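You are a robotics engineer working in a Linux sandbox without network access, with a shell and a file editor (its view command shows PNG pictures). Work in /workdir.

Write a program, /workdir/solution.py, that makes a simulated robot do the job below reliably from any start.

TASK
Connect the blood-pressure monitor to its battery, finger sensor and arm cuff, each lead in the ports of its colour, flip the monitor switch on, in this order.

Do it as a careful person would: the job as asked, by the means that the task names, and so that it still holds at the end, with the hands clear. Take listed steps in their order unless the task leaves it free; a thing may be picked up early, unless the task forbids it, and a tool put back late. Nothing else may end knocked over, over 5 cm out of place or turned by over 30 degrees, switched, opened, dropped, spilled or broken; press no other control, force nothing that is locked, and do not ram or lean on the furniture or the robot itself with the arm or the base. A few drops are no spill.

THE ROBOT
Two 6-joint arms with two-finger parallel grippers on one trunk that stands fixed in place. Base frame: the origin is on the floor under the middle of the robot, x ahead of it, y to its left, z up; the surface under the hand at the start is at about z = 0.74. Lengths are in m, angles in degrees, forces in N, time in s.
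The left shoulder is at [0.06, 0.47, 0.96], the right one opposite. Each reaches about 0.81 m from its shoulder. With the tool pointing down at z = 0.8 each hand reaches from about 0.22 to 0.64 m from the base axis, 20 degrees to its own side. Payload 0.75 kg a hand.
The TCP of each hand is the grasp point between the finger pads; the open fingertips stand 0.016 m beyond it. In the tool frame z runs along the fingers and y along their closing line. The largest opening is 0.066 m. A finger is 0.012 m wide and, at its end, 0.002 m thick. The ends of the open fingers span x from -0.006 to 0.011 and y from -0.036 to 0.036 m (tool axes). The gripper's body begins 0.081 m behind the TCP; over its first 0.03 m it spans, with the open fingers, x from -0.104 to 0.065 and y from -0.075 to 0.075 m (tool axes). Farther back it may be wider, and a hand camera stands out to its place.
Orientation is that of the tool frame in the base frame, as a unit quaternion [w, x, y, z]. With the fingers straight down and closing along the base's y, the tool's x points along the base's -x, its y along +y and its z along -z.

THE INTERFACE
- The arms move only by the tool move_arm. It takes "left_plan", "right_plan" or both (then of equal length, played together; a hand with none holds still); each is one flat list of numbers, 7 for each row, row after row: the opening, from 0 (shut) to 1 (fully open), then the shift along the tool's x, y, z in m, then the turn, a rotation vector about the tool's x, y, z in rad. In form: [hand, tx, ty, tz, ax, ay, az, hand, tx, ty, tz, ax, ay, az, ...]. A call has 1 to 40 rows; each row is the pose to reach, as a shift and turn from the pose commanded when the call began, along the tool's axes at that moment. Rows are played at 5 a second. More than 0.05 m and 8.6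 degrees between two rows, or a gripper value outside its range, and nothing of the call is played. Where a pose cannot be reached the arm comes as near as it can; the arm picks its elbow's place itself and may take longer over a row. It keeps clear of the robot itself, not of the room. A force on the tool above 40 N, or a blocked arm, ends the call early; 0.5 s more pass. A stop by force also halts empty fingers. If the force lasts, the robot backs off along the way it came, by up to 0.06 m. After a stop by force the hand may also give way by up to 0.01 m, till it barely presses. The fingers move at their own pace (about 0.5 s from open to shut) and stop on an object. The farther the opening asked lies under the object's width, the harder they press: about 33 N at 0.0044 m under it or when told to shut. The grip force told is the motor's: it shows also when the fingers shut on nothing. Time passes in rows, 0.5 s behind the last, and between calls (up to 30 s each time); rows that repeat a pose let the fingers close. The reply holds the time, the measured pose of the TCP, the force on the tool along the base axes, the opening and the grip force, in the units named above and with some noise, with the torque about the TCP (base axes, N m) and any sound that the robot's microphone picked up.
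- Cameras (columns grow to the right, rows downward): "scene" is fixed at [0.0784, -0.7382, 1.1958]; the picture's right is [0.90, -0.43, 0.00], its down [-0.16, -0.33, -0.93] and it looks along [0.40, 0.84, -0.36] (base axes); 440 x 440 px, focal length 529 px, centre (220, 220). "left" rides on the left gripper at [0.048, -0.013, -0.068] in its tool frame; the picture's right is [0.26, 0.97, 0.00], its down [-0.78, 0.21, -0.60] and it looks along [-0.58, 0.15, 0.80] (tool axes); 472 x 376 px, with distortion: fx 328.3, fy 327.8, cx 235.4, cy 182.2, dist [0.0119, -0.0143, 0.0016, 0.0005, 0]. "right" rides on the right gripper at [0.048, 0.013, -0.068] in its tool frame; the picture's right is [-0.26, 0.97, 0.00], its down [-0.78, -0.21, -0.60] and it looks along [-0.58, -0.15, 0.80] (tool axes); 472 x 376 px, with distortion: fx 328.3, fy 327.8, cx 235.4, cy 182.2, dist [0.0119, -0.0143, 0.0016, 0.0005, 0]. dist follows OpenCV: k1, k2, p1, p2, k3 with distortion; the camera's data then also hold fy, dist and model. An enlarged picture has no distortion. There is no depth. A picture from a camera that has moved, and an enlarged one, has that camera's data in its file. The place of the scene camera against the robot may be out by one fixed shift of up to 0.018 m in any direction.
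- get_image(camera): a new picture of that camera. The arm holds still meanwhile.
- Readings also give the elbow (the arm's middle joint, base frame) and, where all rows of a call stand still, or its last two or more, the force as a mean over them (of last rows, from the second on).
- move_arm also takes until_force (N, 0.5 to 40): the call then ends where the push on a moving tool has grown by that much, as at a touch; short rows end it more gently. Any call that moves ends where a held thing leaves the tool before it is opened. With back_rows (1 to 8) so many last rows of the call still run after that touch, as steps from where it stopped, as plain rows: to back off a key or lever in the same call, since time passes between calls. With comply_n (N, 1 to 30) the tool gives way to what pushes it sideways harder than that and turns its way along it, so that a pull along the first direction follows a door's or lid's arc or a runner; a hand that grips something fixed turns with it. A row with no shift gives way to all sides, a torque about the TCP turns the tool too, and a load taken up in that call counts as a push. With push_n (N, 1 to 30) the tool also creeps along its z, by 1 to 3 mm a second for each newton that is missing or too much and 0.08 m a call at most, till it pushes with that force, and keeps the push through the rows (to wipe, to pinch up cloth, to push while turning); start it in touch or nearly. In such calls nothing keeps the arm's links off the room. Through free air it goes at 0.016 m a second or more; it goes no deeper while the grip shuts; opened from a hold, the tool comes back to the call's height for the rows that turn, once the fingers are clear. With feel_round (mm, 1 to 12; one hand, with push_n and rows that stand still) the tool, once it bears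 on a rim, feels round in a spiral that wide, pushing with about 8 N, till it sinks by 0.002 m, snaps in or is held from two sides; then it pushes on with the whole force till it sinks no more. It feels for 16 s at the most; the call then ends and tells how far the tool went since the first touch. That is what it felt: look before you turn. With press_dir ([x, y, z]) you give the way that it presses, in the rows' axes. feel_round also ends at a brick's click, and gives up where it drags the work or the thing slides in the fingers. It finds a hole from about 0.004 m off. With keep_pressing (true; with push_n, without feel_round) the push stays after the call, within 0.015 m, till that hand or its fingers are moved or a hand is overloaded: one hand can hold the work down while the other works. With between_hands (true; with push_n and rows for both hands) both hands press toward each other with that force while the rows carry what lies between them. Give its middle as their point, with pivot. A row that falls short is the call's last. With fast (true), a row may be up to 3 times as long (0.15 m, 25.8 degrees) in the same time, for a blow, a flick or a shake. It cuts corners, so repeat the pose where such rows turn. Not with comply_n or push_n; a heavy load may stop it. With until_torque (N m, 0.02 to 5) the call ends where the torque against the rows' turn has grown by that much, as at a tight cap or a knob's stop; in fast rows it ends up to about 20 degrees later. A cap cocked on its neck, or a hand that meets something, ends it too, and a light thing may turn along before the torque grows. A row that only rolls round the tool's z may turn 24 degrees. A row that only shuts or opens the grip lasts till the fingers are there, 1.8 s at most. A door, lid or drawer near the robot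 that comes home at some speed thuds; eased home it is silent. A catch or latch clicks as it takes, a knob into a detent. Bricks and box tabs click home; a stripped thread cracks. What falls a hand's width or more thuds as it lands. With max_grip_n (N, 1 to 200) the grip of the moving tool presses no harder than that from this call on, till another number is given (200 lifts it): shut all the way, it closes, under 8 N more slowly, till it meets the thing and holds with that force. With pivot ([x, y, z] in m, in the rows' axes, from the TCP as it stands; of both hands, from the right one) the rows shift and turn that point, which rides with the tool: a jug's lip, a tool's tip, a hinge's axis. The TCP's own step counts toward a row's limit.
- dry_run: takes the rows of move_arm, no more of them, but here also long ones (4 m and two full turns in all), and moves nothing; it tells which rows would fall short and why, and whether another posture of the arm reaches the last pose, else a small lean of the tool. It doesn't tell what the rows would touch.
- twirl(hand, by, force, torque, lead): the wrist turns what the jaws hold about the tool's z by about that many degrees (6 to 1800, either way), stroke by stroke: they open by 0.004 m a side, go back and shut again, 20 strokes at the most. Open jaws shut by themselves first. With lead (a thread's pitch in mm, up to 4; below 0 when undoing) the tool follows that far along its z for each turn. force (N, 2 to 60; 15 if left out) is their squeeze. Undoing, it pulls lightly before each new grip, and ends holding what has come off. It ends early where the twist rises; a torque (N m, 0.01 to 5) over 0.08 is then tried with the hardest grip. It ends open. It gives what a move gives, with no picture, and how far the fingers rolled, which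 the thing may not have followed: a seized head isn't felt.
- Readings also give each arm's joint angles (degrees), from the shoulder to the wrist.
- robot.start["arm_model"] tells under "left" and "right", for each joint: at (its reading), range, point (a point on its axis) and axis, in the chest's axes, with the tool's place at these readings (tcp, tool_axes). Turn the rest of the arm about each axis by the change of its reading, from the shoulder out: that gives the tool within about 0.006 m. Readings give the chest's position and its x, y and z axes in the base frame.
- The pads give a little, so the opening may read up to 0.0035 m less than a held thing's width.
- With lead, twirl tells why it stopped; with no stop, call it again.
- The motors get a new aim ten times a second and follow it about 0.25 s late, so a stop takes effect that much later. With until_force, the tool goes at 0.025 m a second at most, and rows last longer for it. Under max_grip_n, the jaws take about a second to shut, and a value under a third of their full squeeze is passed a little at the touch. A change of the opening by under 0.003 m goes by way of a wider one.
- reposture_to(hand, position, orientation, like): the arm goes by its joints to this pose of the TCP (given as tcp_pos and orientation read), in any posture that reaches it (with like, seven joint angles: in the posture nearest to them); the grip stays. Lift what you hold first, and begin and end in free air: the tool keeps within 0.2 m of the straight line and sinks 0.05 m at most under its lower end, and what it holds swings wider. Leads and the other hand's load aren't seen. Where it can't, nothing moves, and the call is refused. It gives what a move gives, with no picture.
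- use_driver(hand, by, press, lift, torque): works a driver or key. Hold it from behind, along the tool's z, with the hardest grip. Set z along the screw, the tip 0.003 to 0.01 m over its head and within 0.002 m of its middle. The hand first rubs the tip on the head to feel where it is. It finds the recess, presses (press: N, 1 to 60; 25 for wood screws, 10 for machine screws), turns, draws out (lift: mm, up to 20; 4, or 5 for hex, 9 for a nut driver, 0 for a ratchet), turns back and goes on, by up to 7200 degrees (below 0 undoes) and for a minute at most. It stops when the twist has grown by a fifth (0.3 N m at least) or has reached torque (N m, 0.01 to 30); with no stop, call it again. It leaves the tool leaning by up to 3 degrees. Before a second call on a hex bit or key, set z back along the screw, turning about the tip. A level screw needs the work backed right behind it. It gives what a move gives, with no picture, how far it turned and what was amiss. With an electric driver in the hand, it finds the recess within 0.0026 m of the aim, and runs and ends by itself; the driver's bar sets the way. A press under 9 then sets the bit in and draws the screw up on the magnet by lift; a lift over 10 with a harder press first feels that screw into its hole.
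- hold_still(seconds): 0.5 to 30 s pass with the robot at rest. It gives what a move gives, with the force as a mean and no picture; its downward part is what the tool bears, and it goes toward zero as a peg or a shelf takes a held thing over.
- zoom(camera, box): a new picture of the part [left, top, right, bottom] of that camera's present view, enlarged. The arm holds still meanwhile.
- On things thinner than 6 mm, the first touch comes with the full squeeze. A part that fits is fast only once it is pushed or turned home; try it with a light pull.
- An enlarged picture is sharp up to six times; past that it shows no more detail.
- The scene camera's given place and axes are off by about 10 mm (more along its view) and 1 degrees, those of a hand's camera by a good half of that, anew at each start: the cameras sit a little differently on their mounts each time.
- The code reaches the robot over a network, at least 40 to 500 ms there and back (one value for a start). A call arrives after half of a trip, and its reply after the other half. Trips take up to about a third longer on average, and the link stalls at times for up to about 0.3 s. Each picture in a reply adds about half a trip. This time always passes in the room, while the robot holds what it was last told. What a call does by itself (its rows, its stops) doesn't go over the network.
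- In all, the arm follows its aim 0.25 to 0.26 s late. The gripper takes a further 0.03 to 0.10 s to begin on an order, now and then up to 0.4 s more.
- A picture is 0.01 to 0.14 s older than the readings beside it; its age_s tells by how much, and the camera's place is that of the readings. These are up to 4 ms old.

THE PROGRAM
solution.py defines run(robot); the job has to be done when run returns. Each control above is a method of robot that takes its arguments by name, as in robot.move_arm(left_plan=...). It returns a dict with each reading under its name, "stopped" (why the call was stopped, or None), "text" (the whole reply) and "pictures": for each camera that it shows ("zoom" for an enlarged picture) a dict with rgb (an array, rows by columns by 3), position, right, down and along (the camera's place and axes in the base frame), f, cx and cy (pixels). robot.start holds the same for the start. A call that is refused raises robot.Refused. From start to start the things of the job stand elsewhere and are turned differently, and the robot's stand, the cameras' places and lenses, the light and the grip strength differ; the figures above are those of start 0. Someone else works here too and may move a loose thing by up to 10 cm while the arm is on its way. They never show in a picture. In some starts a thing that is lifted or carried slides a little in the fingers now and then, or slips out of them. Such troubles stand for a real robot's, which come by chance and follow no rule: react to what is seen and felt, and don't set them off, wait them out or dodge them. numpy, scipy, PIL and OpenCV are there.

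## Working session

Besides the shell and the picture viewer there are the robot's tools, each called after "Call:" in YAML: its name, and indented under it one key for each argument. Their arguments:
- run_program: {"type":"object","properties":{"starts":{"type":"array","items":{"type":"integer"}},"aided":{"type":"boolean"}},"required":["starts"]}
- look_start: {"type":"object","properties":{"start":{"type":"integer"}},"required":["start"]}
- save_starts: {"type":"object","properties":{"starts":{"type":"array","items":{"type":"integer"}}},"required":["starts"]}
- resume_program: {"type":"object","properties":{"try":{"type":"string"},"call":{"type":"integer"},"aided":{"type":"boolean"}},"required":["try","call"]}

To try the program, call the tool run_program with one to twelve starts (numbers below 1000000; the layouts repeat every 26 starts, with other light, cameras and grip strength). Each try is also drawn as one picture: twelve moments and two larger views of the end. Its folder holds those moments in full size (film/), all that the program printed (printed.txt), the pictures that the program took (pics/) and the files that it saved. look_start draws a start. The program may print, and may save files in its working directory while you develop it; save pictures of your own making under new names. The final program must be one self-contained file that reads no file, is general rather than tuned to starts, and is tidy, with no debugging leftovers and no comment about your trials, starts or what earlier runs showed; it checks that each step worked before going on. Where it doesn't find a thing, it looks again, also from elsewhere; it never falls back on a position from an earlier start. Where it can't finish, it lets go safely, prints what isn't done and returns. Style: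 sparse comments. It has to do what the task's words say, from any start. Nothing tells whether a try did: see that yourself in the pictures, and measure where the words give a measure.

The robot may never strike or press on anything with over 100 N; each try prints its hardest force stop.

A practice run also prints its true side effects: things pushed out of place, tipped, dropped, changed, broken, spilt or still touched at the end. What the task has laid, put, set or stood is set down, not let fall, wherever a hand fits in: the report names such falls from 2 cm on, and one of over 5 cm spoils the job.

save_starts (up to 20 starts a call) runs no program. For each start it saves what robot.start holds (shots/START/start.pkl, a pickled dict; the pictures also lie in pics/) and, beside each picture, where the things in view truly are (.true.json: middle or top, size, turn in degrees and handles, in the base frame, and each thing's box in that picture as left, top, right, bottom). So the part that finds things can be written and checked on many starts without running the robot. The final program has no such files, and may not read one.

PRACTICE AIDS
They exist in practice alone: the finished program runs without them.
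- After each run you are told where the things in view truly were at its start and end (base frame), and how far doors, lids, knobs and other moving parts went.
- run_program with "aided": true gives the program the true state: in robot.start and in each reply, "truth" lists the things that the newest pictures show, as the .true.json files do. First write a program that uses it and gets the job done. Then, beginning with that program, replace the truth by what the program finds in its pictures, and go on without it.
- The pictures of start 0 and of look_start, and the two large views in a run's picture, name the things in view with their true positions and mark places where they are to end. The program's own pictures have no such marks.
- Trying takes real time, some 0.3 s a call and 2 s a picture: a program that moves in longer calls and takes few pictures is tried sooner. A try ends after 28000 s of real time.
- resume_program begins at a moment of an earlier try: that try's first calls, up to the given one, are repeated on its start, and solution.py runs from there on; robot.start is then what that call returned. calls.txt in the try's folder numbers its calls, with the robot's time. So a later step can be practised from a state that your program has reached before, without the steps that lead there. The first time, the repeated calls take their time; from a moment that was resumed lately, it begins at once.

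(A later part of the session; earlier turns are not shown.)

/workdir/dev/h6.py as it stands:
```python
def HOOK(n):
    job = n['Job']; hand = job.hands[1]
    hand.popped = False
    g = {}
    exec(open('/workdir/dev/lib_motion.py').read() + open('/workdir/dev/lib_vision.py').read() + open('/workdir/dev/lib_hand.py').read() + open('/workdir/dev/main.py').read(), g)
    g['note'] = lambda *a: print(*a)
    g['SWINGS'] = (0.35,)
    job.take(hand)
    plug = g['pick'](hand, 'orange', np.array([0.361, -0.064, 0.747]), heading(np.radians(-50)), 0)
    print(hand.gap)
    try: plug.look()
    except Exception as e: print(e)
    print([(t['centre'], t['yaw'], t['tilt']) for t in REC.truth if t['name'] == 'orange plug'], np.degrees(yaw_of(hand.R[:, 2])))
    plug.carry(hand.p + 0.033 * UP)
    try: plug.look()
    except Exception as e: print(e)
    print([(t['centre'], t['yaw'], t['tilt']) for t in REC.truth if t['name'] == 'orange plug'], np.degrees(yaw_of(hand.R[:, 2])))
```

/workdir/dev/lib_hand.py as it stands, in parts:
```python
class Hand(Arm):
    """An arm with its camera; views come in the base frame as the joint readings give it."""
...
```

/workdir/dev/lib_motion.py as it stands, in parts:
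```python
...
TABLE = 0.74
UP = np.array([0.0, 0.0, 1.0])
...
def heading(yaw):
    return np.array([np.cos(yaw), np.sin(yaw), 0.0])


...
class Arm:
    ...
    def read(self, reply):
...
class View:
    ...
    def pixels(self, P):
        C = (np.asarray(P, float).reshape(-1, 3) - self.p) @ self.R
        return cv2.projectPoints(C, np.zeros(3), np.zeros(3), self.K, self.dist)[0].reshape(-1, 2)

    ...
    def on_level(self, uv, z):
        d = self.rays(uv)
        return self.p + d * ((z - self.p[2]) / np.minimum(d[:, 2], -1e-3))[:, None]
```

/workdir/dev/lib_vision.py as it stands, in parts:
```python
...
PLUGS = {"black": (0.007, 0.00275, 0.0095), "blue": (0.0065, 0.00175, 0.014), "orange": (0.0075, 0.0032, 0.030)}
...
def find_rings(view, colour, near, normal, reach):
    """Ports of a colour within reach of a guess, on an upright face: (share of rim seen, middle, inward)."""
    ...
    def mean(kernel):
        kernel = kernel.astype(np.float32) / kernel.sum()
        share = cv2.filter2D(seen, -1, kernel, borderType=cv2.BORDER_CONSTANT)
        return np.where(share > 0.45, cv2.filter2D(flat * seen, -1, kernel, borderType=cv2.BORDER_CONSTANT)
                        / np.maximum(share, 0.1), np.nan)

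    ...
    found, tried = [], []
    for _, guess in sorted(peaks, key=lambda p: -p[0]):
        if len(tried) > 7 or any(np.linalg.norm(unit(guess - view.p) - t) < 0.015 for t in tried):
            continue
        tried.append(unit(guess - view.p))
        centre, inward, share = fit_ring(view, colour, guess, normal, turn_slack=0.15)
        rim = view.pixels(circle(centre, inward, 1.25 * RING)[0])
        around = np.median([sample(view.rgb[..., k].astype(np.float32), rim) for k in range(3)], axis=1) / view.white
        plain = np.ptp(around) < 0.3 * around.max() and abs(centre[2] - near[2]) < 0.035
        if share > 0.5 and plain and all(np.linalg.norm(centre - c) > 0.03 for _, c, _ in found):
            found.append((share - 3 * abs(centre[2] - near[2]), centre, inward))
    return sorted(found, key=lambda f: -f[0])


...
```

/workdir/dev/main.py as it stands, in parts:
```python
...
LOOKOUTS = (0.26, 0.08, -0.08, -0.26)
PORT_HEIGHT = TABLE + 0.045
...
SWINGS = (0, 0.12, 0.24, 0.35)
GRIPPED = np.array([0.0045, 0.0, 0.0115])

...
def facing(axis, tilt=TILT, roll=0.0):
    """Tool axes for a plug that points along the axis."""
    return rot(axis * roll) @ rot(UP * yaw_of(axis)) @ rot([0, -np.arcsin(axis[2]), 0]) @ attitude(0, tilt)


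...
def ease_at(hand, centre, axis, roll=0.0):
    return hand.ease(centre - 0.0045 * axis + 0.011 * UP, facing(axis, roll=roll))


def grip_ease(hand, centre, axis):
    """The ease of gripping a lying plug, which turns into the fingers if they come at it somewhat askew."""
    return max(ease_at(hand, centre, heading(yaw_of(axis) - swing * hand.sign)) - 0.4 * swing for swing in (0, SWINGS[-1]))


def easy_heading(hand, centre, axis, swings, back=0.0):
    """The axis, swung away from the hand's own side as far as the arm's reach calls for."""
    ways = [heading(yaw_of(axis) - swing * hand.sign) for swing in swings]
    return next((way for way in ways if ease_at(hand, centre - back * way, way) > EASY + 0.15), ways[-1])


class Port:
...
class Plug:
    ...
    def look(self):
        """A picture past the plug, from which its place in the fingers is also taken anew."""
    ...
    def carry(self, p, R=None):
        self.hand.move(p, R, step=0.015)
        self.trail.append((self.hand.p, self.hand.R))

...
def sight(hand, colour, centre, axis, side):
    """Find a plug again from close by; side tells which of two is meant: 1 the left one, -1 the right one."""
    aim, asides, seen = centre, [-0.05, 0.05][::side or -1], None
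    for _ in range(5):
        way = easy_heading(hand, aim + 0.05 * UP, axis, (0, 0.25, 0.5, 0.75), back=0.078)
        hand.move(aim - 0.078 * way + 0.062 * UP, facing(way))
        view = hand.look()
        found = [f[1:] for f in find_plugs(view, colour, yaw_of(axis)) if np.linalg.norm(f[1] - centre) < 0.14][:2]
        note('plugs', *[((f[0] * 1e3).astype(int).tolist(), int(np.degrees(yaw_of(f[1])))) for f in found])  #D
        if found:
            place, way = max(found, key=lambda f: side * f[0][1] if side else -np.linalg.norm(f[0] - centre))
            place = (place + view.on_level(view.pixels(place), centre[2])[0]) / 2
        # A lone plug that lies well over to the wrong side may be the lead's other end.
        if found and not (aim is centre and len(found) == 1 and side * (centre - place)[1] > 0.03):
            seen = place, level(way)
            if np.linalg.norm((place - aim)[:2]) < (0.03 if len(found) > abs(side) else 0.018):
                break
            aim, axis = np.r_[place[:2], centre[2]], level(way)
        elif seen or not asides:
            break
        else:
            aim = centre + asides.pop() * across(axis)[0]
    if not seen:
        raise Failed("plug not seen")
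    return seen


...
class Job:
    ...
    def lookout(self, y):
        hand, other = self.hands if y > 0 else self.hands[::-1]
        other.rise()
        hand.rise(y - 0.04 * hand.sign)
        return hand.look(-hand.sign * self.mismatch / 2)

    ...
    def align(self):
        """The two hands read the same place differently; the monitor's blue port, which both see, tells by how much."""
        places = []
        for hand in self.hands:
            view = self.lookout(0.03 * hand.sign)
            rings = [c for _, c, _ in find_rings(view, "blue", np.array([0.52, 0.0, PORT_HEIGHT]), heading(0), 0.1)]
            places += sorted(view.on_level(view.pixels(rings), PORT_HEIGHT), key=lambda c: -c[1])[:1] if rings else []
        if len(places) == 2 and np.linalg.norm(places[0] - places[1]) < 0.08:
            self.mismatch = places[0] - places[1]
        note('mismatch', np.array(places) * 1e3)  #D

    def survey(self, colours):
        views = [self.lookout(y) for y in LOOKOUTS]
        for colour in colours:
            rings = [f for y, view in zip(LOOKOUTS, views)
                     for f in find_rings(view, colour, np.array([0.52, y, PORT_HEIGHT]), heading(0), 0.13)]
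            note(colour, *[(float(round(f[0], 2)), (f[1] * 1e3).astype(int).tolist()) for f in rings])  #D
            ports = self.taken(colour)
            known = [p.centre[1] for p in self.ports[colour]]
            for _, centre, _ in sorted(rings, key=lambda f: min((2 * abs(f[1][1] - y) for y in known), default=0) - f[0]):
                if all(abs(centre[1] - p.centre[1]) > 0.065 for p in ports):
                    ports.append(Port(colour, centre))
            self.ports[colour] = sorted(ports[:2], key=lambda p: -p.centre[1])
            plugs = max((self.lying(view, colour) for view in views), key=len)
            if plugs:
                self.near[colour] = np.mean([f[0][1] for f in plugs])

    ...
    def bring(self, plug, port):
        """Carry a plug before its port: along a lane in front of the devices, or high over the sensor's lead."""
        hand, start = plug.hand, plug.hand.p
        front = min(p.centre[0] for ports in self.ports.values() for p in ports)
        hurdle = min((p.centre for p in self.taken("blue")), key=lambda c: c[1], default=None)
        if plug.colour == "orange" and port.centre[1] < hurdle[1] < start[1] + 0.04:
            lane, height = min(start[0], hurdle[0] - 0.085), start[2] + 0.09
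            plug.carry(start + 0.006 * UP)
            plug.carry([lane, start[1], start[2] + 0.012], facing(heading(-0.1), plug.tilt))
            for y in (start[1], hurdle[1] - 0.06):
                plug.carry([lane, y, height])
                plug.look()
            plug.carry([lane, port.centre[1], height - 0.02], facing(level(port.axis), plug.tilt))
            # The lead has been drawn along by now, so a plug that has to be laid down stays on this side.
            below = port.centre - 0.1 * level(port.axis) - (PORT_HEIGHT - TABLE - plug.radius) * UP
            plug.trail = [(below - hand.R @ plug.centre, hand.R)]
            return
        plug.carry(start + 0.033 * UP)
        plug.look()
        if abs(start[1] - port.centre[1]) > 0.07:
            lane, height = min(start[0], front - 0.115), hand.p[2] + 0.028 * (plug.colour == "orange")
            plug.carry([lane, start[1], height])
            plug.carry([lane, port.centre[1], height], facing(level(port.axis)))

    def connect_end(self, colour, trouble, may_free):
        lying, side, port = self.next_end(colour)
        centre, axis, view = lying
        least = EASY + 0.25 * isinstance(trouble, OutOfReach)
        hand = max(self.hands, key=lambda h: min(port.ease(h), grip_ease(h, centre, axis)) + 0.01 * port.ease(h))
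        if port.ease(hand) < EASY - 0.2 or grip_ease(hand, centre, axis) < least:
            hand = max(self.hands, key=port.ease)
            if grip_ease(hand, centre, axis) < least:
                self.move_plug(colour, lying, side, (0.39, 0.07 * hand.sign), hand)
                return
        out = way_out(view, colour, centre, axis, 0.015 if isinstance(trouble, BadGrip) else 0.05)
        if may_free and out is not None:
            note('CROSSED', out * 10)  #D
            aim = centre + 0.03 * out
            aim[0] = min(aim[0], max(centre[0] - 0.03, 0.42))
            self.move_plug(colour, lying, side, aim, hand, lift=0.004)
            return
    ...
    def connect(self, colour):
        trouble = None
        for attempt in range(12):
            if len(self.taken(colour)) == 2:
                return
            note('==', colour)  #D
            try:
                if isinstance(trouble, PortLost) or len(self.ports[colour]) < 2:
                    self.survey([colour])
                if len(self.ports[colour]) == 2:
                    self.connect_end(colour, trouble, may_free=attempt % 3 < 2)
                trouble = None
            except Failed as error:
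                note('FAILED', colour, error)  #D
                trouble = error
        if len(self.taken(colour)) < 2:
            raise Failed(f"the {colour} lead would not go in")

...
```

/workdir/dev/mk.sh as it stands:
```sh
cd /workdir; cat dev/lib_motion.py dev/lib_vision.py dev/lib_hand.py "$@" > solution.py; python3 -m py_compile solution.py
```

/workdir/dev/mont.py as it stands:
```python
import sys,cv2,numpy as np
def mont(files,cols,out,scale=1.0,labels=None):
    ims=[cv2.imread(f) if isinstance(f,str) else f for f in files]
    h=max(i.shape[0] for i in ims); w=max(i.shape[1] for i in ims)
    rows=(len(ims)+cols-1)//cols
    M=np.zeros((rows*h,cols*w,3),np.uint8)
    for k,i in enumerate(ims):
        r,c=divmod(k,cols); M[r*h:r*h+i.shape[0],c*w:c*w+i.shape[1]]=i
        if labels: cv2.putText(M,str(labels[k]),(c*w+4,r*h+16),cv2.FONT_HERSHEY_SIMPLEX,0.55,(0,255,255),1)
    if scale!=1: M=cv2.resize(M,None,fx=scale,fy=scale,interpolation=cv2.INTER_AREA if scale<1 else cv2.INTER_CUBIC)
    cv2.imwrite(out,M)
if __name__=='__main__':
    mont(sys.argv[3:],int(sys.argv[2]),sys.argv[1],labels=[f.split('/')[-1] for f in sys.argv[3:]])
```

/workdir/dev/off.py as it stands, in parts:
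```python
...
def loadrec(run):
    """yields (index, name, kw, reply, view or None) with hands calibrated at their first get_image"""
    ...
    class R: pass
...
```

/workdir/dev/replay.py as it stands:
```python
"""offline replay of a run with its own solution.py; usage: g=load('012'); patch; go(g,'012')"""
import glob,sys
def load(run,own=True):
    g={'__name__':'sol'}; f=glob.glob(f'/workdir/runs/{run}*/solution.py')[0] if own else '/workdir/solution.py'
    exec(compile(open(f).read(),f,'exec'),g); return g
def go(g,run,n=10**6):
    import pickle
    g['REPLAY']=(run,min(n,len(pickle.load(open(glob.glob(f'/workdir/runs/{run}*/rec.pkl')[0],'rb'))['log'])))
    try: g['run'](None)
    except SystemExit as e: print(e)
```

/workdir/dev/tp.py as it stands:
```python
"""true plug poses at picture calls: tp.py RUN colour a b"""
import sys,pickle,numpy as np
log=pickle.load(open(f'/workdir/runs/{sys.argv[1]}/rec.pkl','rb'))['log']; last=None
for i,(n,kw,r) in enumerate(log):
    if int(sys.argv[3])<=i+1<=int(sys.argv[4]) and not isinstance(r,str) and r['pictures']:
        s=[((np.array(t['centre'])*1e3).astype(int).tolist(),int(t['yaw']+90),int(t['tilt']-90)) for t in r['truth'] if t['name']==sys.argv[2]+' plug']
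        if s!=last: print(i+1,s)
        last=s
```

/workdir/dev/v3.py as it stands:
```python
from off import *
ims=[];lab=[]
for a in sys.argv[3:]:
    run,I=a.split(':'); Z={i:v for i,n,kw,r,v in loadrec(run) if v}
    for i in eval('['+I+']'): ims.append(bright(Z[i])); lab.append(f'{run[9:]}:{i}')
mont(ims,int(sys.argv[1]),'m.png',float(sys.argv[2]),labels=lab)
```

```bash
cd /workdir/dev; for s in 24 29; do echo "--- $s"; grep -v "held\|feed\|push\|track\|aim\|straighten\| plug \[" ../runs/033_start$s/notes.txt | cut -c1-170 | head -75; done
```

```text
--- 24
  9 mismatch [[514.3   7.6 785. ]]
 19 black (0.95, [513, 299, 766]) (0.94, [545, 157, 765]) (0.92, [534, 167, 757]) (0.58, [570, -53, 816]) (0.64, [557, -88, 788]) (0.5, [444, -164, 816]) (0.46, [511, -20
 19 blue (0.91, [548, 9, 756]) (0.9, [537, -147, 751])
 19 orange (0.91, [542, 89, 756]) (0.65, [538, 51, 750])
 21 loose orange -0.06 ([438, -26, 747], 0) ([437, -83, 747], 0)
 21 stow [418.6  51.4] [418.  -79.7]
 21 == black
 24 loose black 0.21 ([430, 236, 747], 8) ([440, 178, 747], 9)
 24 cover 0.0
 29 port [518.1 305.4 781.7] [55.4 14.6 -0.1] 1.0
 32 port [515.2 300.2 780.9] [55.3 14.9 -0.3] 1.0
 34 plugs ([455, 252, 740], 10) ([463, 192, 743], 9)
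 42 lying [ 6.2 -0.  10.8] 44.8 0
 85 == black
 90 loose black 0.18 ([439, 178, 747], 9)
 90 cover 0.0
 95 port [534.5 164.5 779.5] [57.1  5.1 -0.4] 1.0
 97 plugs ([461, 192, 738], 10)
104 lying [ 6.1 -0.  11. ] 45.0 0
149 loose orange -0.05 ([438, -25, 747], 0) ([437, -83, 747], 0)
149 stow [419.   46.5] [417.1 -84.7]
151 loose -1 [418.6 -83.3] ([438, -84, 747], 0) ([439, -27, 747], -1)
154 loose 1 [420.1  86.6] ([449, -1, 747], 5) ([455, -59, 747], 4)
158 plugs ([481, -53, 735], 5) ([476, 8, 732], 6)
165 lying [ 3.7 -0.  12. ] 44.8 0
166 move left [420.1  86.6 747. ] 18 [19.7  2.9 -5.2]
177 loose 1 [424.   83.5] ([422, 86, 747], 29)
177 == blue
180 loose blue -0.13 ([382, -132, 747], 6) ([388, -189, 747], 6)
180 cover 0.0
185 port [ 539.6 -155.5  770.9] [57.2 -2.5 -3. ] 1.0
187 plugs ([440, -207, 723], 4) ([433, -143, 726], 3)
189 plugs ([431, -140, 731], 3) ([437, -203, 727], 4)
200 lying [ 6.1  0.  11.6] 43.2 0
248 == blue
253 loose blue -0.13 ([385, -129, 747], 0)
253 cover 0.0
258 port [542.3 -18.5 767.6] [57.1 -3.3 -3.6] 1.0
261 port [542.2 -16.5 770.2] [57.1 -3.2 -3.5] 1.0
263 plugs ([432, -143, 721], -1)
274 lying [ 5.8 -0.  12.1] 45.3 0
320 == orange
332 orange (0.91, [542, 88, 755]) (0.51, [526, 49, 762])
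332 == orange
341 orange (0.92, [541, 89, 757]) (0.5, [530, 50, 758])
341 == orange
350 orange (0.91, [542, 89, 755]) (0.58, [531, 50, 757])
350 == orange
359 orange (0.91, [544, 89, 754]) (0.55, [530, 50, 758])
359 == orange
368 orange (0.91, [542, 88, 755]) (0.6, [537, 51, 751])
368 == orange
378 orange (0.91, [542, 89, 755]) (0.57, [536, 51, 752])
378 == orange
387 orange (0.92, [541, 89, 757]) (0.59, [536, 51, 752])
387 == orange
397 orange (0.91, [542, 89, 755]) (0.59, [531, 51, 756])
397 == orange
406 orange (0.92, [541, 89, 756]) (0.64, [535, 51, 753])
406 == orange
415 orange (0.92, [542, 88, 757]) (0.58, [533, 51, 755])
415 == orange
425 orange (0.91, [542, 89, 756]) (0.57, [527, 50, 760])
425 == orange
433 orange (0.92, [541, 89, 756]) (0.56, [527, 49, 761])
--- 29
  9 mismatch [[542.3 -11.1 785. ]
 [521.6 -27.6 785. ]]
 18 black (0.99, [544, 267, 787]) (0.62, [525, 127, 772]) (0.98, [548, 131, 792]) (0.73, [488, 164, 756]) (0.48, [600, -199, 810]) (0.52, [500, -191, 796]) (0.44, [549, -
 18 blue (0.98, [529, -22, 778]) (0.96, [570, -141, 772]) (0.93, [550, -18, 761]) (0.92, [556, -128, 758])
 18 orange (0.99, [542, 55, 782]) (0.92, [551, 61, 757]) (0.94, [550, -286, 765])
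 20 loose orange -0.08 ([466, -47, 747], 3) ([470, -108, 747], 5)
 20 stow [430.3  61.3] [428.3 -71.3]
 20 == black
 23 loose black 0.17 ([486, 166, 747], -8) ([472, 105, 747], -9)
 23 cover 0.0
 28 port [528.7 120.1 790.2] [56.4 -9.8  2.1] 1.0
 31 port [525.6 120.5 788.8] [ 56.4 -10.    2.1] 1.0
 33 plugs ([467, 89, 745], -11) ([458, 144, 758], -3)
 40 lying [ 6.4 -0.  11.4] 44.8 0
 83 == black
 88 loose black 0.17 ([486, 166, 747], -12)
 88 cover 0.0
 93 port [536.2 256.1 786. ] [56.9 -6.9  1. ] 1.0
 95 plugs ([468, 152, 742], -15)
103 lying [ 6.  -0.  11.5] 44.9 0
154 loose orange -0.08 ([466, -47, 747], 3) ([470, -108, 747], 5)
154 stow [429.2  71.5] [427.3 -61.1]
157 loose 1 [428.6  71.5] ([465, -36, 747], -1) ([457, -97, 747], 0)
161 plugs ([467, -10, 740], 5) ([472, -73, 738], 8)
169 lying [ 5.4 -0.  10.4] 44.5 0
170 move right [428.6  71.5 747. ] 30 [-3.6 21.3 -1.6]
182 loose 1 [421.7  65.7] ([430, 81, 747], 33)
185 loose -1 [429.  -61.2] ([470, -108, 747], 4) ([423, 62, 747], 40)
189 plugs ([462, -72, 737], 8)
191 plugs
193 plugs ([466, -73, 738], 7)
201 lying [ 4.2 -0.  10.9] 44.8 0
202 move right [429.  -61.2 747. ] 13 [-11.7  31.8  -3.4]
213 loose -1 [431.2 -71.2] ([438, -54, 747], 24) ([426, 64, 747], 40)
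213 == blue
215 loose blue -0.28 ([451, -258, 747], -33) ([420, -308, 747], -33)
215 cover 0.0
219 port [524.9  15.6 785.4] [57.3  0.7  0.5] 1.0
222 port [528.9  14.8 786.2] [57.3  0.5  0.9] 1.0
224 plugs ([434, -283, 732], -32) ([470, -230, 733], -30)
226 plugs ([438, -286, 731], -31) ([472, -231, 733], -32)
233 lying [ 5.1 -0.  11.9] 44.6 0
278   SLID 7.0 0.88 2.1
287 == blue
292 loose blue -0.3 ([408, -296, 747], -55)
292 cover 0.0
297 port [ 541.1 -103.1  782.6] [57.2  3.8 -0.3] 1.0
300 port [ 543.1 -101.8  782.8] [57.2  3.8 -0.1] 1.0
302 plugs ([427, -271, 733], -54)
304 plugs ([430, -274, 731], -55)
311 lying [ 4.6 -0.  12.3] 45.3 0
360 == orange
366 loose orange 0.01 ([419, 74, 747], 15) ([458, 71, 747], 15)
366 cover 0.04
371 port [ 524.2 -256.7  775.5] [57.3 -0.9 -2.2] 1.0
374 port [ 527.5 -253.8  777.2] [57.3 -0.6 -1.7] 1.0
376 plugs ([444, 91, 744], 24)
378 plugs ([444, 92, 743], 24) ([403, 89, 745], 22)
380 plugs ([451, 96, 739], 24) ([404, 91, 742], 21)
394 lying [ 6.8 -0.  12. ] 47.2 0
396 DETOUR False
402 FAILED orange pose out of reach
402 == orange
407 loose orange 0.07 ([413, 73, 747], 14) ([452, 62, 747], 17)
411 plugs ([412, 58, 751], 12) ([456, 47, 751], 15)
419 lying [ 5.4 -0.  10.7] 44.7 0
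420 move left [390. -70. 747.] -20 [ -8.  -12.6   4.4]
427 == orange
431 loose orange 0.07 ([396, 60, 747], 49)
433 loose orange 0.12 ([388, 61, 747], 48)
435 loose orange 0.02 ([402, 62, 747], 51)
437 loose orange 0.16 ([383, 62, 747], 45)
440 loose orange -0.02 ([397, 42, 747], 56)
442 loose orange 0.26 ([361, 71, 747], 54)
444 loose orange 0.08 ([395, 60, 747], 49)
```

```bash
cd /workdir/dev; python3 v3.py 4 0.9 033_start24:7,9,11,13,16,17,19 033_start29:213,360,366,407,431; python3 - <<'EOF'
from off import *
for i,n,kw,r,v in loadrec('033_start24'):
    if v and i<20: print(i,v.side,v.white,v.p,v.R[:,2], v.rgb.mean())
EOF
```

```text
3 left [111. 117. 119.] [0.24 0.23 1.05] [ 0.58  0.15 -0.8 ] 87.54279736146171
4 right [ 95. 101. 104.] [ 0.24 -0.22  1.04] [ 0.58 -0.14 -0.8 ] 74.61886569900228
6 left [111. 117. 119.] [ 0.24 -0.02  1.04] [ 0.57  0.16 -0.8 ] 82.88453014184397
9 right [ 95. 101. 104.] [0.24 0.03 1.04] [ 0.56 -0.15 -0.81] 80.41657087690828
12 left [111. 117. 119.] [0.24 0.21 1.04] [ 0.58  0.16 -0.8 ] 85.80243456244742
14 left [111. 117. 119.] [0.24 0.03 1.04] [ 0.57  0.16 -0.81] 83.5752625766318
17 right [ 95. 101. 104.] [ 0.23 -0.03  1.04] [ 0.57 -0.15 -0.81] 82.04178311696117
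19 right [ 95. 101. 104.] [ 0.24 -0.21  1.05] [ 0.58 -0.14 -0.81] 73.93518601995432Traceback (most recent call last):
  File "/workdir/dev/v3.py", line 5, in <module>
    for i in eval('['+I+']'): ims.append(bright(Z[i])); lab.append(f'{run[9:]}:{i}')
                                                ~^^^
KeyError: 7
```

```bash
cd /workdir/dev; python3 v3.py 4 0.9 033_start24:4,9,17,19 033_start29:213,366,407,431
```

```text
(no output)
```

View /workdir/dev/m.png

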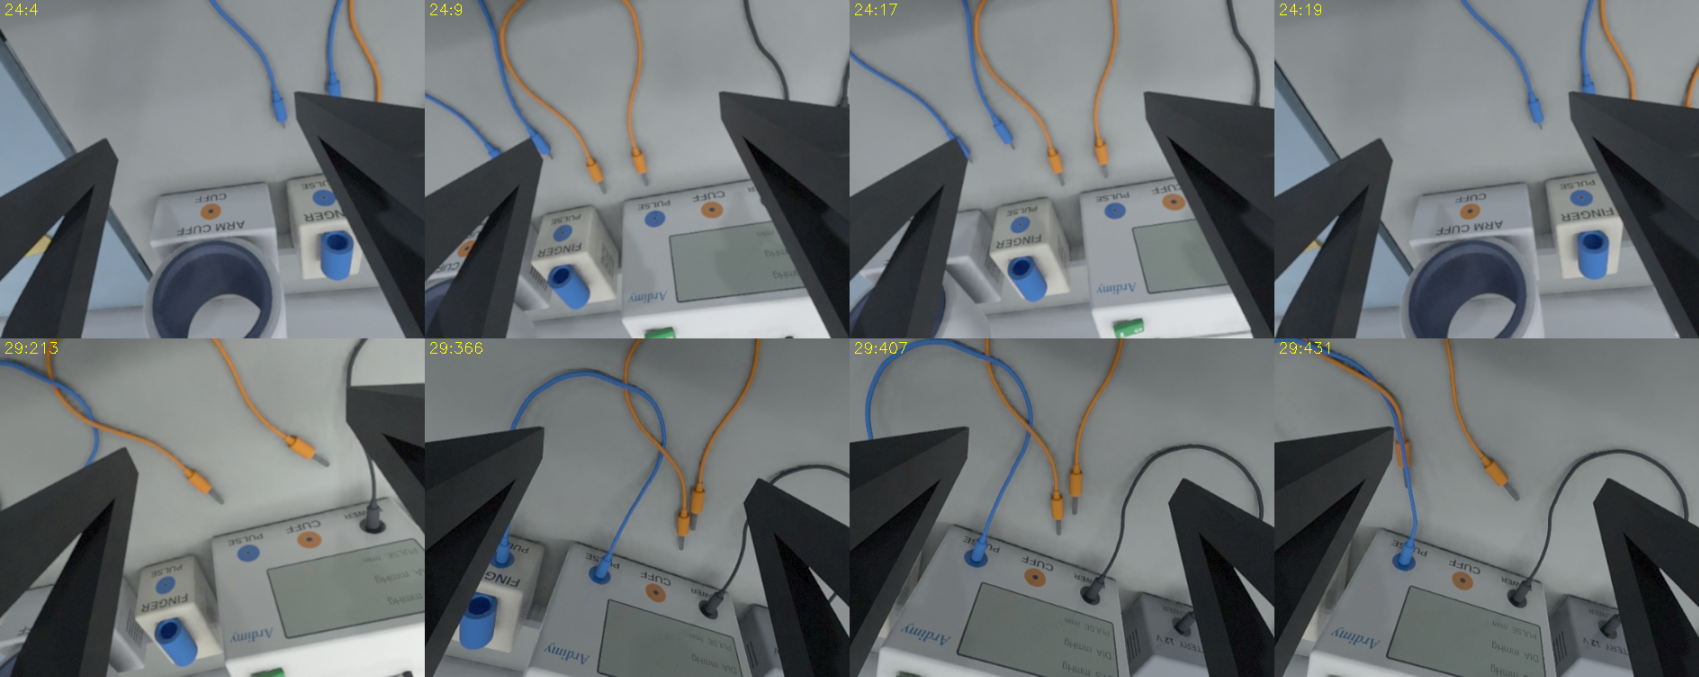

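```bash
cd /workdir/dev; cat g3.py; python3 g3.py 033_start29 396 2>&1 | tail -8; python3 tp.py 033_start29 orange 205 500 | awk 'NR==1||$0!=p{print} {p=$0}' | cut -c1-120 | awk '{k=$0; sub(/^[0-9]+/,"",k); if(k!=q)print; q=k}' | head -40; grep -v "held\|feed\|push\|track\|aim\|straighten" ../runs/033_start29/notes.txt | awk '$1>444' | grep -v "loose orange [-0-9.]*$" | cut -c1-130 | head -90
```

```text
from replay import *
import numpy as np, traceback, sys
run=sys.argv[1]; g=load(run); Arm=g['Arm']; old=Arm.move
def move(s,p,R=None,*a,**k):
    try: return old(s,p,R,*a,**k)
    except g['OutOfReach']:
        R=s.R if R is None else R; q,miss=s.kin.inverse(np.array(p),R,s.q)
        print(len(g['REC'].log),s.side,[f.name for f in traceback.extract_stack()[-3:-1]],'from',s.p*1e3,round(np.degrees(g['yaw_of'](s.R[:,2]))),np.degrees(s.q),'to',np.array(p)*1e3,round(np.degrees(g['yaw_of'](R[:,2]))),np.degrees(q),round(miss,4),'ease %.2f'%s.ease(np.array(p),R)); raise
Arm.move=move
go(g,run,int(sys.argv[2]))
print(np.degrees(g['last'](g['Hand'])[0].kin.limits.T) if g['last'](g['Hand']) else '')
396 right ['bring', 'carry'] from [401.   81.4 763.7] 21 [ 67.7  59.   64.  119.3 -37.7 -93.7] to [401.3  83.3 772.1] -6 [ 71.   70.   27.4 131.2 -71.5 -89.2] 0.068 ease 0.00

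213 [([423, 87, 748], 40, 0), ([430, -35, 747], 25, 0)]
236 [([423, 87, 748], 40, 0), ([430, -36, 748], 26, 0)]
240 [([405, 73, 748], 21, 0), ([424, 58, 748], 33, -9)]
242 [([405, 73, 748], 20, 0), ([430, 62, 748], 31, -9)]
244 [([405, 73, 748], 19, 0), ([438, 67, 748], 33, -9)]
249 [([405, 73, 748], 19, 0), ([439, 68, 748], 31, -9)]
253 [([405, 73, 748], 19, 0), ([440, 68, 748], 30, -9)]
258 [([405, 73, 748], 19, 0), ([440, 69, 748], 30, -9)]
278 [([406, 73, 748], 18, 0), ([441, 69, 748], 29, -7)]
318 [([406, 73, 748], 18, 0), ([442, 72, 748], 21, -3)]
320 [([406, 73, 748], 18, 0), ([442, 72, 748], 21, -4)]
330 [([406, 73, 748], 18, 0), ([442, 72, 748], 21, -3)]
388 [([406, 73, 748], 18, 0), ([445, 75, 752], 19, 13)]
391 [([406, 73, 748], 18, 0), ([446, 74, 753], 18, 15)]
394 [([406, 73, 748], 18, 0), ([447, 73, 753], 19, 14)]
407 [([407, 75, 748], 19, 0), ([445, 67, 748], 22, -2)]
419 [([407, 79, 747], 19, -1), ([445, 67, 748], 22, -2)]
431 [([389, 66, 748], 57, 0), ([407, -40, 748], 17, -2)]
493 [([390, 64, 747], 56, 0), ([407, -40, 748], 17, -2)]
498 [([390, 63, 748], 54, 0), ([406, -40, 748], 17, -1)]
 [521.6 -27.6 785. ]]
447 loose orange -0.08 ([392, 40, 747], 57)
449 cover 0.0
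453 port [526.1  44.8 791.7] [56.4 -9.7  1.9] 1.0
456 port [524.4  46.2 790.5] [56.4 -9.8  2.3] 1.0
458 plugs ([399, 47, 754], 23)
459 plug [-25.9 -17.3 117. ] [-33.1   6.8  46.3] 20 [-4.5 17.3  4.6]
459 FAILED orange plug not clear
459 == orange
463 loose orange 0.06 ([397, 61, 747], 49)
465 loose orange 0.11 ([390, 61, 747], 48)
467 loose orange 0.01 ([403, 63, 747], 51)
469 loose orange 0.15 ([383, 61, 747], 46)
472 loose orange -0.03 ([397, 42, 747], 56)
475 loose orange 0.26 ([364, 66, 747], 49)
477 loose orange 0.08 ([394, 60, 747], 49)
480 loose orange -0.08 ([392, 40, 747], 57)
482 cover 0.0
487 port [523.3  43.7 790.9] [56.4 -9.8  2.1] 1.0
489 plugs ([404, 48, 751], 29)
490 plug [-16.2 -25.1 107.8] [-35.8  20.1  40. ] 30 [-3.9 17.   4.2]
493 plug [11.2 17.7 22.7] [-42.5   0.7  38.4] 21 [-10.2  22.1   5.8]
493 FAILED orange plug not clear
493 == orange
498 loose orange 0.06 ([398, 58, 747], 46)
500 loose orange 0.11 ([390, 58, 747], 44)
502 loose orange 0.01 ([404, 60, 747], 48)
504 loose orange 0.15 ([384, 58, 747], 43)
507 loose orange -0.03 ([398, 39, 747], 53)
510 loose orange 0.26 ([365, 65, 747], 38)
512 loose orange 0.08 ([395, 58, 747], 46)
515 loose orange -0.08 ([393, 38, 747], 54)
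517 cover 0.0
521 port [524.   43.4 791.4] [56.4 -9.8  2.2] 1.0
523 plugs ([408, 48, 753], 36)
524 plug [-15.  -20.   92.6] [-41.4  15.8  36.3] 42 [-5.4 21.2  4.6]
527 plug [11.8  5.9 30.5] [-42.    6.2  38.5] 65 [-11.   22.6   6.5]
530 plug [6.3 0.4 9.1] [-40.3   6.4  40.2] 65 [-10.3  25.7   7.7]
533 plug [ 5.  -0.6 10.2] [-39.8   7.   40.6] 67 [  8.9 -17.2  -3.2]
533 lying [ 5.  -0.  10.2] 45.6 -7
579 == orange
584 loose orange 0.06 ([400, -11, 747], 2)
584 cover 0.12
589 port [ 527.2 -253.2  776.2] [57.3 -0.7 -1.7] 1.0
591 plugs ([413, 11, 736], 11)
592 plug [-14.2  20.1 103.7] [-37.7   8.9  42.2] 53 [ -2.  -14.5   4.6]
595 plug [ 9.7 -6.4 27.6] [-37.8   0.3  43. ] 53 [-4.3 -9.3  7. ]
599 plug [ 2.9  3.1 11.5] [-40.5   3.8  40.3] 57 [ -7.  -18.5   9.4]
601 plug [ 3.7  0.8 10.9] [-40.3   3.6  40.6] 57 [ -6.9 -16.2   7.5]
601 lying [ 3.7  0.  10.9] 45.2 0
614 FAILED orange plug not clear in the fingers
614 == orange
618 loose orange -0.01 ([417, -28, 747], 3)
618 cover 0.11
618 CROSSED [-0. 10.  0.]
622 plugs
624 plugs
626 plugs ([416, 9, 740], 6)
627 plug [ -7.6 -10.   93.7] [-36.4   2.8  44.2] 60 [ -3.9 -16.9   3.8]
630 plug [ 8.7 -5.2 33. ] [-37.1  -0.5  43.7] 50 [ -6.8 -14.2   8.2]
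634 plug [ 5.6 -0.8 10.6] [-40.9   0.1  40.1] 46 [ 2.  -2.8  6.4]
634 lying [ 5.6 -0.  10.6] 44.4 0
635 move right [417.6   1.6 747. ] 7 [-10.8  35.1  -1.3]
642 == orange
646 loose orange -0.03 ([413, 4, 747], 7)
646 cover 0.09
646 CROSSED [2.9 9.6 0. ]
650 plugs
652 plugs
654 plugs ([416, 42, 740], 9)
655 plug [-14.  -12.1 100.4] [-37.3   0.9  43.5] 70 [ -4.  -18.    5.2]
658 plug [ 7.7 -5.3 34.1] [-38.6   1.6  42.3] 67 [ -6.  -16.2   6.6]
662 plug [-1.6 -1.8 16.2] [-41.3   1.6  39.7] 69 [ -6.5 -19.    8.7]
665 plug [ 1.7  1.6 12.8] [-41.4   3.6  39.5] 67 [-2.3  7.6  0. ]
668 plug [ 6.5  3.4 12.1] [-40.7   5.8  39.9] 67 [  9.8  20.1 -11.6]
668 lying [ 6.5  0.  12.1] 44.5 0
669 move right [420.   33.2 747. ] 20 [ 5.9 39.8  5.4]
676 == orange
681 loose orange 0.0 ([451, 57, 747], 9)
681 cover 0.0
686 port [ 527.1 -253.4  776. ] [57.3 -0.8 -1.8] 1.0
688 plugs ([441, 77, 744], 16)
689 plug [-5.1 20.5 90. ] [-38.1   7.2  42.2] 69 [ -3.8 -17.9   3.4]
692 plug [12.6 -6.1 28.9] [-38.5  -6.8  41.9] 67 [ -4.7 -11.5   7.1]
696 plug [ 3.7 -3.7 11.4] [-41.3  -4.8  39.5] 67 [ -8.2 -19.7   7.3]
699 plug [ 4.   1.9 11. ] [-41.3  -4.6  39.4] 66 [ -9.7 -18.5   8.1]
699 lying [ 4.  0. 11.] 43.6 7
701 DETOUR False
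707 FAILED orange pose out of reach
707 == orange
```

```bash
cd /workdir/dev; cat > e5.py <<'EOF'
from replay import *
import pickle,numpy as np
g=load('033_start29',own=False); globals().update(g)
np.set_printoptions(precision=2,suppress=True,linewidth=200)
class R: pass
rb=R(); rb.start=g['_unpack'](pickle.load(open('/workdir/runs/033_start29/rec.pkl','rb'))['start'])
h=Hand(rb,'right')
ys=np.arange(-0.02,0.15,0.02); print(ys)
for yaw in(-20,0,20,40):
  for x in(0.38,0.42,0.46):
    print('grip yaw',yaw,x,np.array([grip_ease(h,np.array([x,y,0.747]),heading(np.radians(yaw))) for y in ys]))
for yaw in(-6,9,23,37):
  for z in(0.76,0.837):
    print('carry yaw',yaw,z,np.array([ease_at(h,np.array([0.42,y,z]),heading(np.radians(yaw))) for y in ys]))
EOF
python3 e5.py
```

```text
[-0.02  0.    0.02  0.04  0.06  0.08  0.1   0.12  0.14]
grip yaw -20 0.38 [1.33 1.23 1.11 0.98 0.83 0.   0.   0.   0.  ]
grip yaw -20 0.42 [1.24 1.13 1.01 0.87 0.   0.   0.   0.   0.  ]
grip yaw -20 0.46 [1.13 1.01 0.88 0.   0.   0.   0.   0.   0.  ]
grip yaw 0 0.38 [1.55 1.46 1.37 1.26 1.15 1.03 0.88 0.   0.  ]
grip yaw 0 0.42 [1.46 1.37 1.27 1.17 1.05 0.91 0.75 0.   0.  ]
grip yaw 0 0.46 [1.35 1.26 1.16 1.04 0.91 0.76 0.   0.   0.  ]
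grip yaw 20 0.38 [1.69 1.6  1.51 1.42 1.33 1.22 1.11 0.98 0.84]
grip yaw 20 0.42 [1.6  1.51 1.41 1.32 1.22 1.11 0.99 0.85 0.  ]
grip yaw 20 0.46 [1.49 1.4  1.3  1.2  1.09 0.97 0.84 0.   0.  ]
grip yaw 40 0.38 [1.82 1.74 1.65 1.56 1.47 1.36 1.25 1.12 0.98]
grip yaw 40 0.42 [1.72 1.64 1.55 1.46 1.36 1.25 1.13 0.99 0.  ]
grip yaw 40 0.46 [1.6  1.52 1.43 1.34 1.23 1.11 0.98 0.   0.  ]
carry yaw -6 0.76 [1.31 1.19 1.05 0.89 0.   0.   0.   0.   0.  ]
carry yaw -6 0.837 [1.31 1.2  1.06 0.9  0.7  0.   0.   0.   0.  ]
carry yaw 9 0.76 [1.5  1.4  1.29 1.17 1.03 0.87 0.   0.   0.  ]
carry yaw 9 0.837 [1.51 1.41 1.3  1.18 1.04 0.88 0.67 0.   0.  ]
carry yaw 23 0.76 [1.63 1.54 1.45 1.35 1.23 1.1  0.96 0.   0.  ]
carry yaw 23 0.837 [1.64 1.55 1.46 1.35 1.24 1.11 0.97 0.78 0.  ]
carry yaw 37 0.76 [1.72 1.63 1.55 1.45 1.35 1.24 1.12 0.98 0.  ]
carry yaw 37 0.837 [1.72 1.64 1.55 1.46 1.36 1.25 1.13 0.99 0.81]
```

```bash
cd /workdir/dev; python3 - <<'EOF'
def sub(s,a,b,n=1):
    assert s.count(a)==n,(s.count(a),a); return s.replace(a,b)
s=open('lib_vision.py').read()
s=sub(s,"abs(centre[2] - near[2]) < 0.035","abs(centre[2] - near[2]) < 0.065")
s=sub(s,"found.append((share - 3 * abs(centre[2] - near[2]), centre, inward))","found.append((share - 2 * abs(centre[2] - near[2]), centre, inward))")
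open('lib_vision.py','w').write(s)
s=open('main.py').read()
s=sub(s,'''            plug.carry(start + 0.006 * UP)
            plug.carry([lane, start[1], start[2] + 0.012], facing(heading(-0.1), plug.tilt))
            for y in (start[1], hurdle[1] - 0.06):
                plug.carry([lane, y, height])
                plug.look()
''','''            way = easy_heading(hand, np.array([lane, start[1], TABLE]), heading(-0.1), WIDE_SWINGS)
            plug.carry(start + 0.006 * UP)
            plug.carry([lane, start[1], start[2] + 0.012], facing(way, plug.tilt))
            for y, way in ((start[1], way), (hurdle[1] - 0.06, heading(-0.1))):
                plug.carry([lane, y, height], facing(way, plug.tilt))
                plug.look()
''')
s=sub(s,"axis, (0, 0.25, 0.5, 0.75), back=0.078)","axis, WIDE_SWINGS, back=0.078)")
s=sub(s,"GRIPPED = np","WIDE_SWINGS = (0, 0.25, 0.5, 0.75)\nGRIPPED = np")
s=sub(s,"(0.39, 0.07 * hand.sign), hand)","(0.39, 0.05 + 0.02 * hand.sign), hand)")
s=sub(s,"ports.append(Port(colour, centre))","ports.append(Port(colour, np.r_[centre[:2], PORT_HEIGHT]))")
open('main.py','w').write(s)
EOF
cat > sv.py <<'EOF'
from off import *
import os
from multiprocessing import Pool
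def work(run):
    old=[(i,v) for i,n,kw,r,v in loadrec(run) if v and i<22]
    n=int([l for l in open(f'/workdir/runs/{run}/notes.txt') if l[4:].startswith('black (')][0].split()[0])
    views=[v for i,v in old if i<=n][-4:]; out=run+'\n'
    for c in PLUGS:
        rings=sorted([f for y,v in zip((0.26,0.08,-0.08,-0.26),views) for f in find_rings(v,c,np.array([0.52,y,0.785]),heading(0),0.13)],key=lambda f:-f[0])
        out+='  '+c+' '+' '.join(f'{f[0]:.2f}{(f[1]*1e3).astype(int).tolist()}' for f in rings[:5])+'\n'
    return out
with Pool(2) as p: print(''.join(p.map(work,[os.path.basename(f) for a in sys.argv[1:] for f in sorted(glob.glob('/workdir/runs/'+a))])))
EOF
OMP_NUM_THREADS=1 python3 sv.py '033_*' '032_*'
```

```text
033_start24
  black 0.96[513, 299, 766] 0.96[545, 157, 765] 0.95[534, 167, 757] 0.64[557, -88, 788] 0.61[570, -53, 816]
  blue 0.94[548, 9, 756] 0.93[537, -147, 751] 0.92[539, -26, 745] 0.92[532, -164, 745] 0.54[495, -139, 843]
  orange 0.94[542, 89, 756] 0.91[533, -304, 741] 0.69[538, 51, 750]
033_start25
  black 0.99[511, 290, 781] 0.99[554, 159, 779] 0.98[550, 151, 773] 0.73[614, -201, 767] 0.68[613, -262, 778]
  blue 0.97[559, 1, 770] 0.96[543, -136, 763] 0.94[542, -20, 756] 0.93[535, -148, 751] 0.46[506, -134, 842]
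  orange 0.97[559, 81, 772] 0.95[545, 58, 760] 0.94[502, -298, 756]
033_start27
  black 0.99[544, 125, 780] 0.99[525, 248, 780] 0.97[549, 133, 767] 0.73[637, 176, 777] 0.65[486, 159, 804]
  blue 1.00[535, -126, 784] 0.99[553, -4, 780] 0.99[523, -121, 778] 0.98[546, -25, 773]
  orange 0.99[537, -273, 782] 0.99[548, 72, 779] 0.97[550, 54, 768]
033_start29
  black 1.00[556, 276, 786] 0.98[557, 139, 793] 0.76[495, 171, 759] 0.65[514, 120, 730] 0.63[536, 135, 771]
  blue 0.99[539, -13, 779] 0.97[561, -150, 771] 0.96[537, -26, 763] 0.95[547, -136, 757] 0.62[537, -137, 832]
  orange 0.99[554, 64, 781] 0.96[539, -295, 766] 0.95[539, 52, 758]
033_start31
  black 1.00[521, 269, 785] 1.00[548, 139, 786] 0.99[545, 143, 781] 0.64[585, -117, 720] 0.62[559, -179, 734]
  blue 0.99[552, -12, 781] 0.98[496, -121, 777] 0.98[491, -127, 772] 0.97[545, -2, 771] 0.55[591, -171, 755]
  orange 0.99[549, 66, 780] 0.98[543, 74, 776] 0.98[520, 67, 795] 0.97[526, -285, 770]
033_start33
  black 0.98[530, 280, 775] 0.98[534, 143, 773] 0.97[539, 150, 770] 0.74[531, -168, 784] 0.61[597, -181, 809]
  blue 0.98[552, -112, 774] 0.98[555, 5, 773] 0.98[560, -122, 773] 0.97[540, -4, 768]
  orange 0.98[537, -261, 773] 0.97[540, 73, 768] 0.96[561, 87, 767]
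032_start13
  black 0.99[523, 287, 778] 0.98[545, 148, 774] 0.64[601, -70, 793] 0.62[522, -54, 781] 0.60[545, 139, 773]
  blue 0.98[552, -1, 773] 0.97[549, -7, 769] 0.97[538, -110, 768] 0.49[525, -110, 844]
  orange 0.98[527, -264, 777] 0.97[551, 71, 768]
032_start19
  black 1.00[519, 270, 783] 0.98[514, 129, 774] 0.68[652, -171, 796] 0.57[612, -99, 747] 0.56[640, -324, 722]
  blue 1.00[537, -109, 783] 0.99[536, 19, 787] 0.99[517, -24, 778] 0.68[536, -101, 776] 0.63[546, -108, 843]
  orange 1.00[529, -261, 785] 0.98[519, 52, 773]
032_start21
  black 1.00[539, 285, 785] 1.00[530, 152, 785] 0.99[524, 147, 777] 0.69[581, -85, 785] 0.60[570, -184, 720]
  blue 0.99[538, 0, 777] 0.96[526, -16, 766] 0.96[495, -126, 765] 0.55[582, -167, 759] 0.44[478, -118, 845]
  orange 0.99[536, 76, 779] 0.96[511, -303, 763] 0.91[534, -310, 740]
032_start22
  black 1.00[525, 273, 784] 0.99[566, 153, 780] 0.99[550, 162, 779] 0.68[559, 226, 745] 0.64[461, -60, 847]
  blue 0.98[567, 2, 776] 0.97[490, -124, 771] 0.96[568, -11, 763] 0.61[571, -152, 777] 0.54[538, -111, 836]
  orange 0.98[563, 83, 774] 0.96[567, -295, 763] 0.95[562, 69, 762]
```

```bash
cd /workdir/dev; python3 - <<'EOF'
def sub(s,a,b,n=1):
    assert s.count(a)==n,(s.count(a),a); return s.replace(a,b)
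s=open('main.py').read()
s=sub(s,'''            rings = [c for _, c, _ in find_rings(view, "blue", np.array([0.52, 0.0, PORT_HEIGHT]), heading(0), 0.1)]
            places += sorted(view.on_level(view.pixels(rings), PORT_HEIGHT), key=lambda c: -c[1])[:1] if rings else []
''','''            rings = find_rings(view, "blue", np.array([0.52, 0.0, PORT_HEIGHT]), heading(0), 0.1)
            if rings := [c for share, c, _ in rings if share > 0.8]:
                places.append(max(view.on_level(view.pixels(rings), PORT_HEIGHT), key=lambda c: c[1]))
''')
s=sub(s,'''    def survey(self, colours):
        views = [self.lookout(y) for y in LOOKOUTS]
''','''    def survey(self, colours, aside=0.0):
        views = [self.lookout(y + aside) for y in LOOKOUTS]
''')
s=sub(s,"self.survey([colour])","self.survey([colour], 0.04 * (attempt % 3 - 1))")
open('main.py','w').write(s)
EOF
cd /workdir; sh dev/mk.sh dev/main.py dev/rec.py
```

```text
(no output)
```

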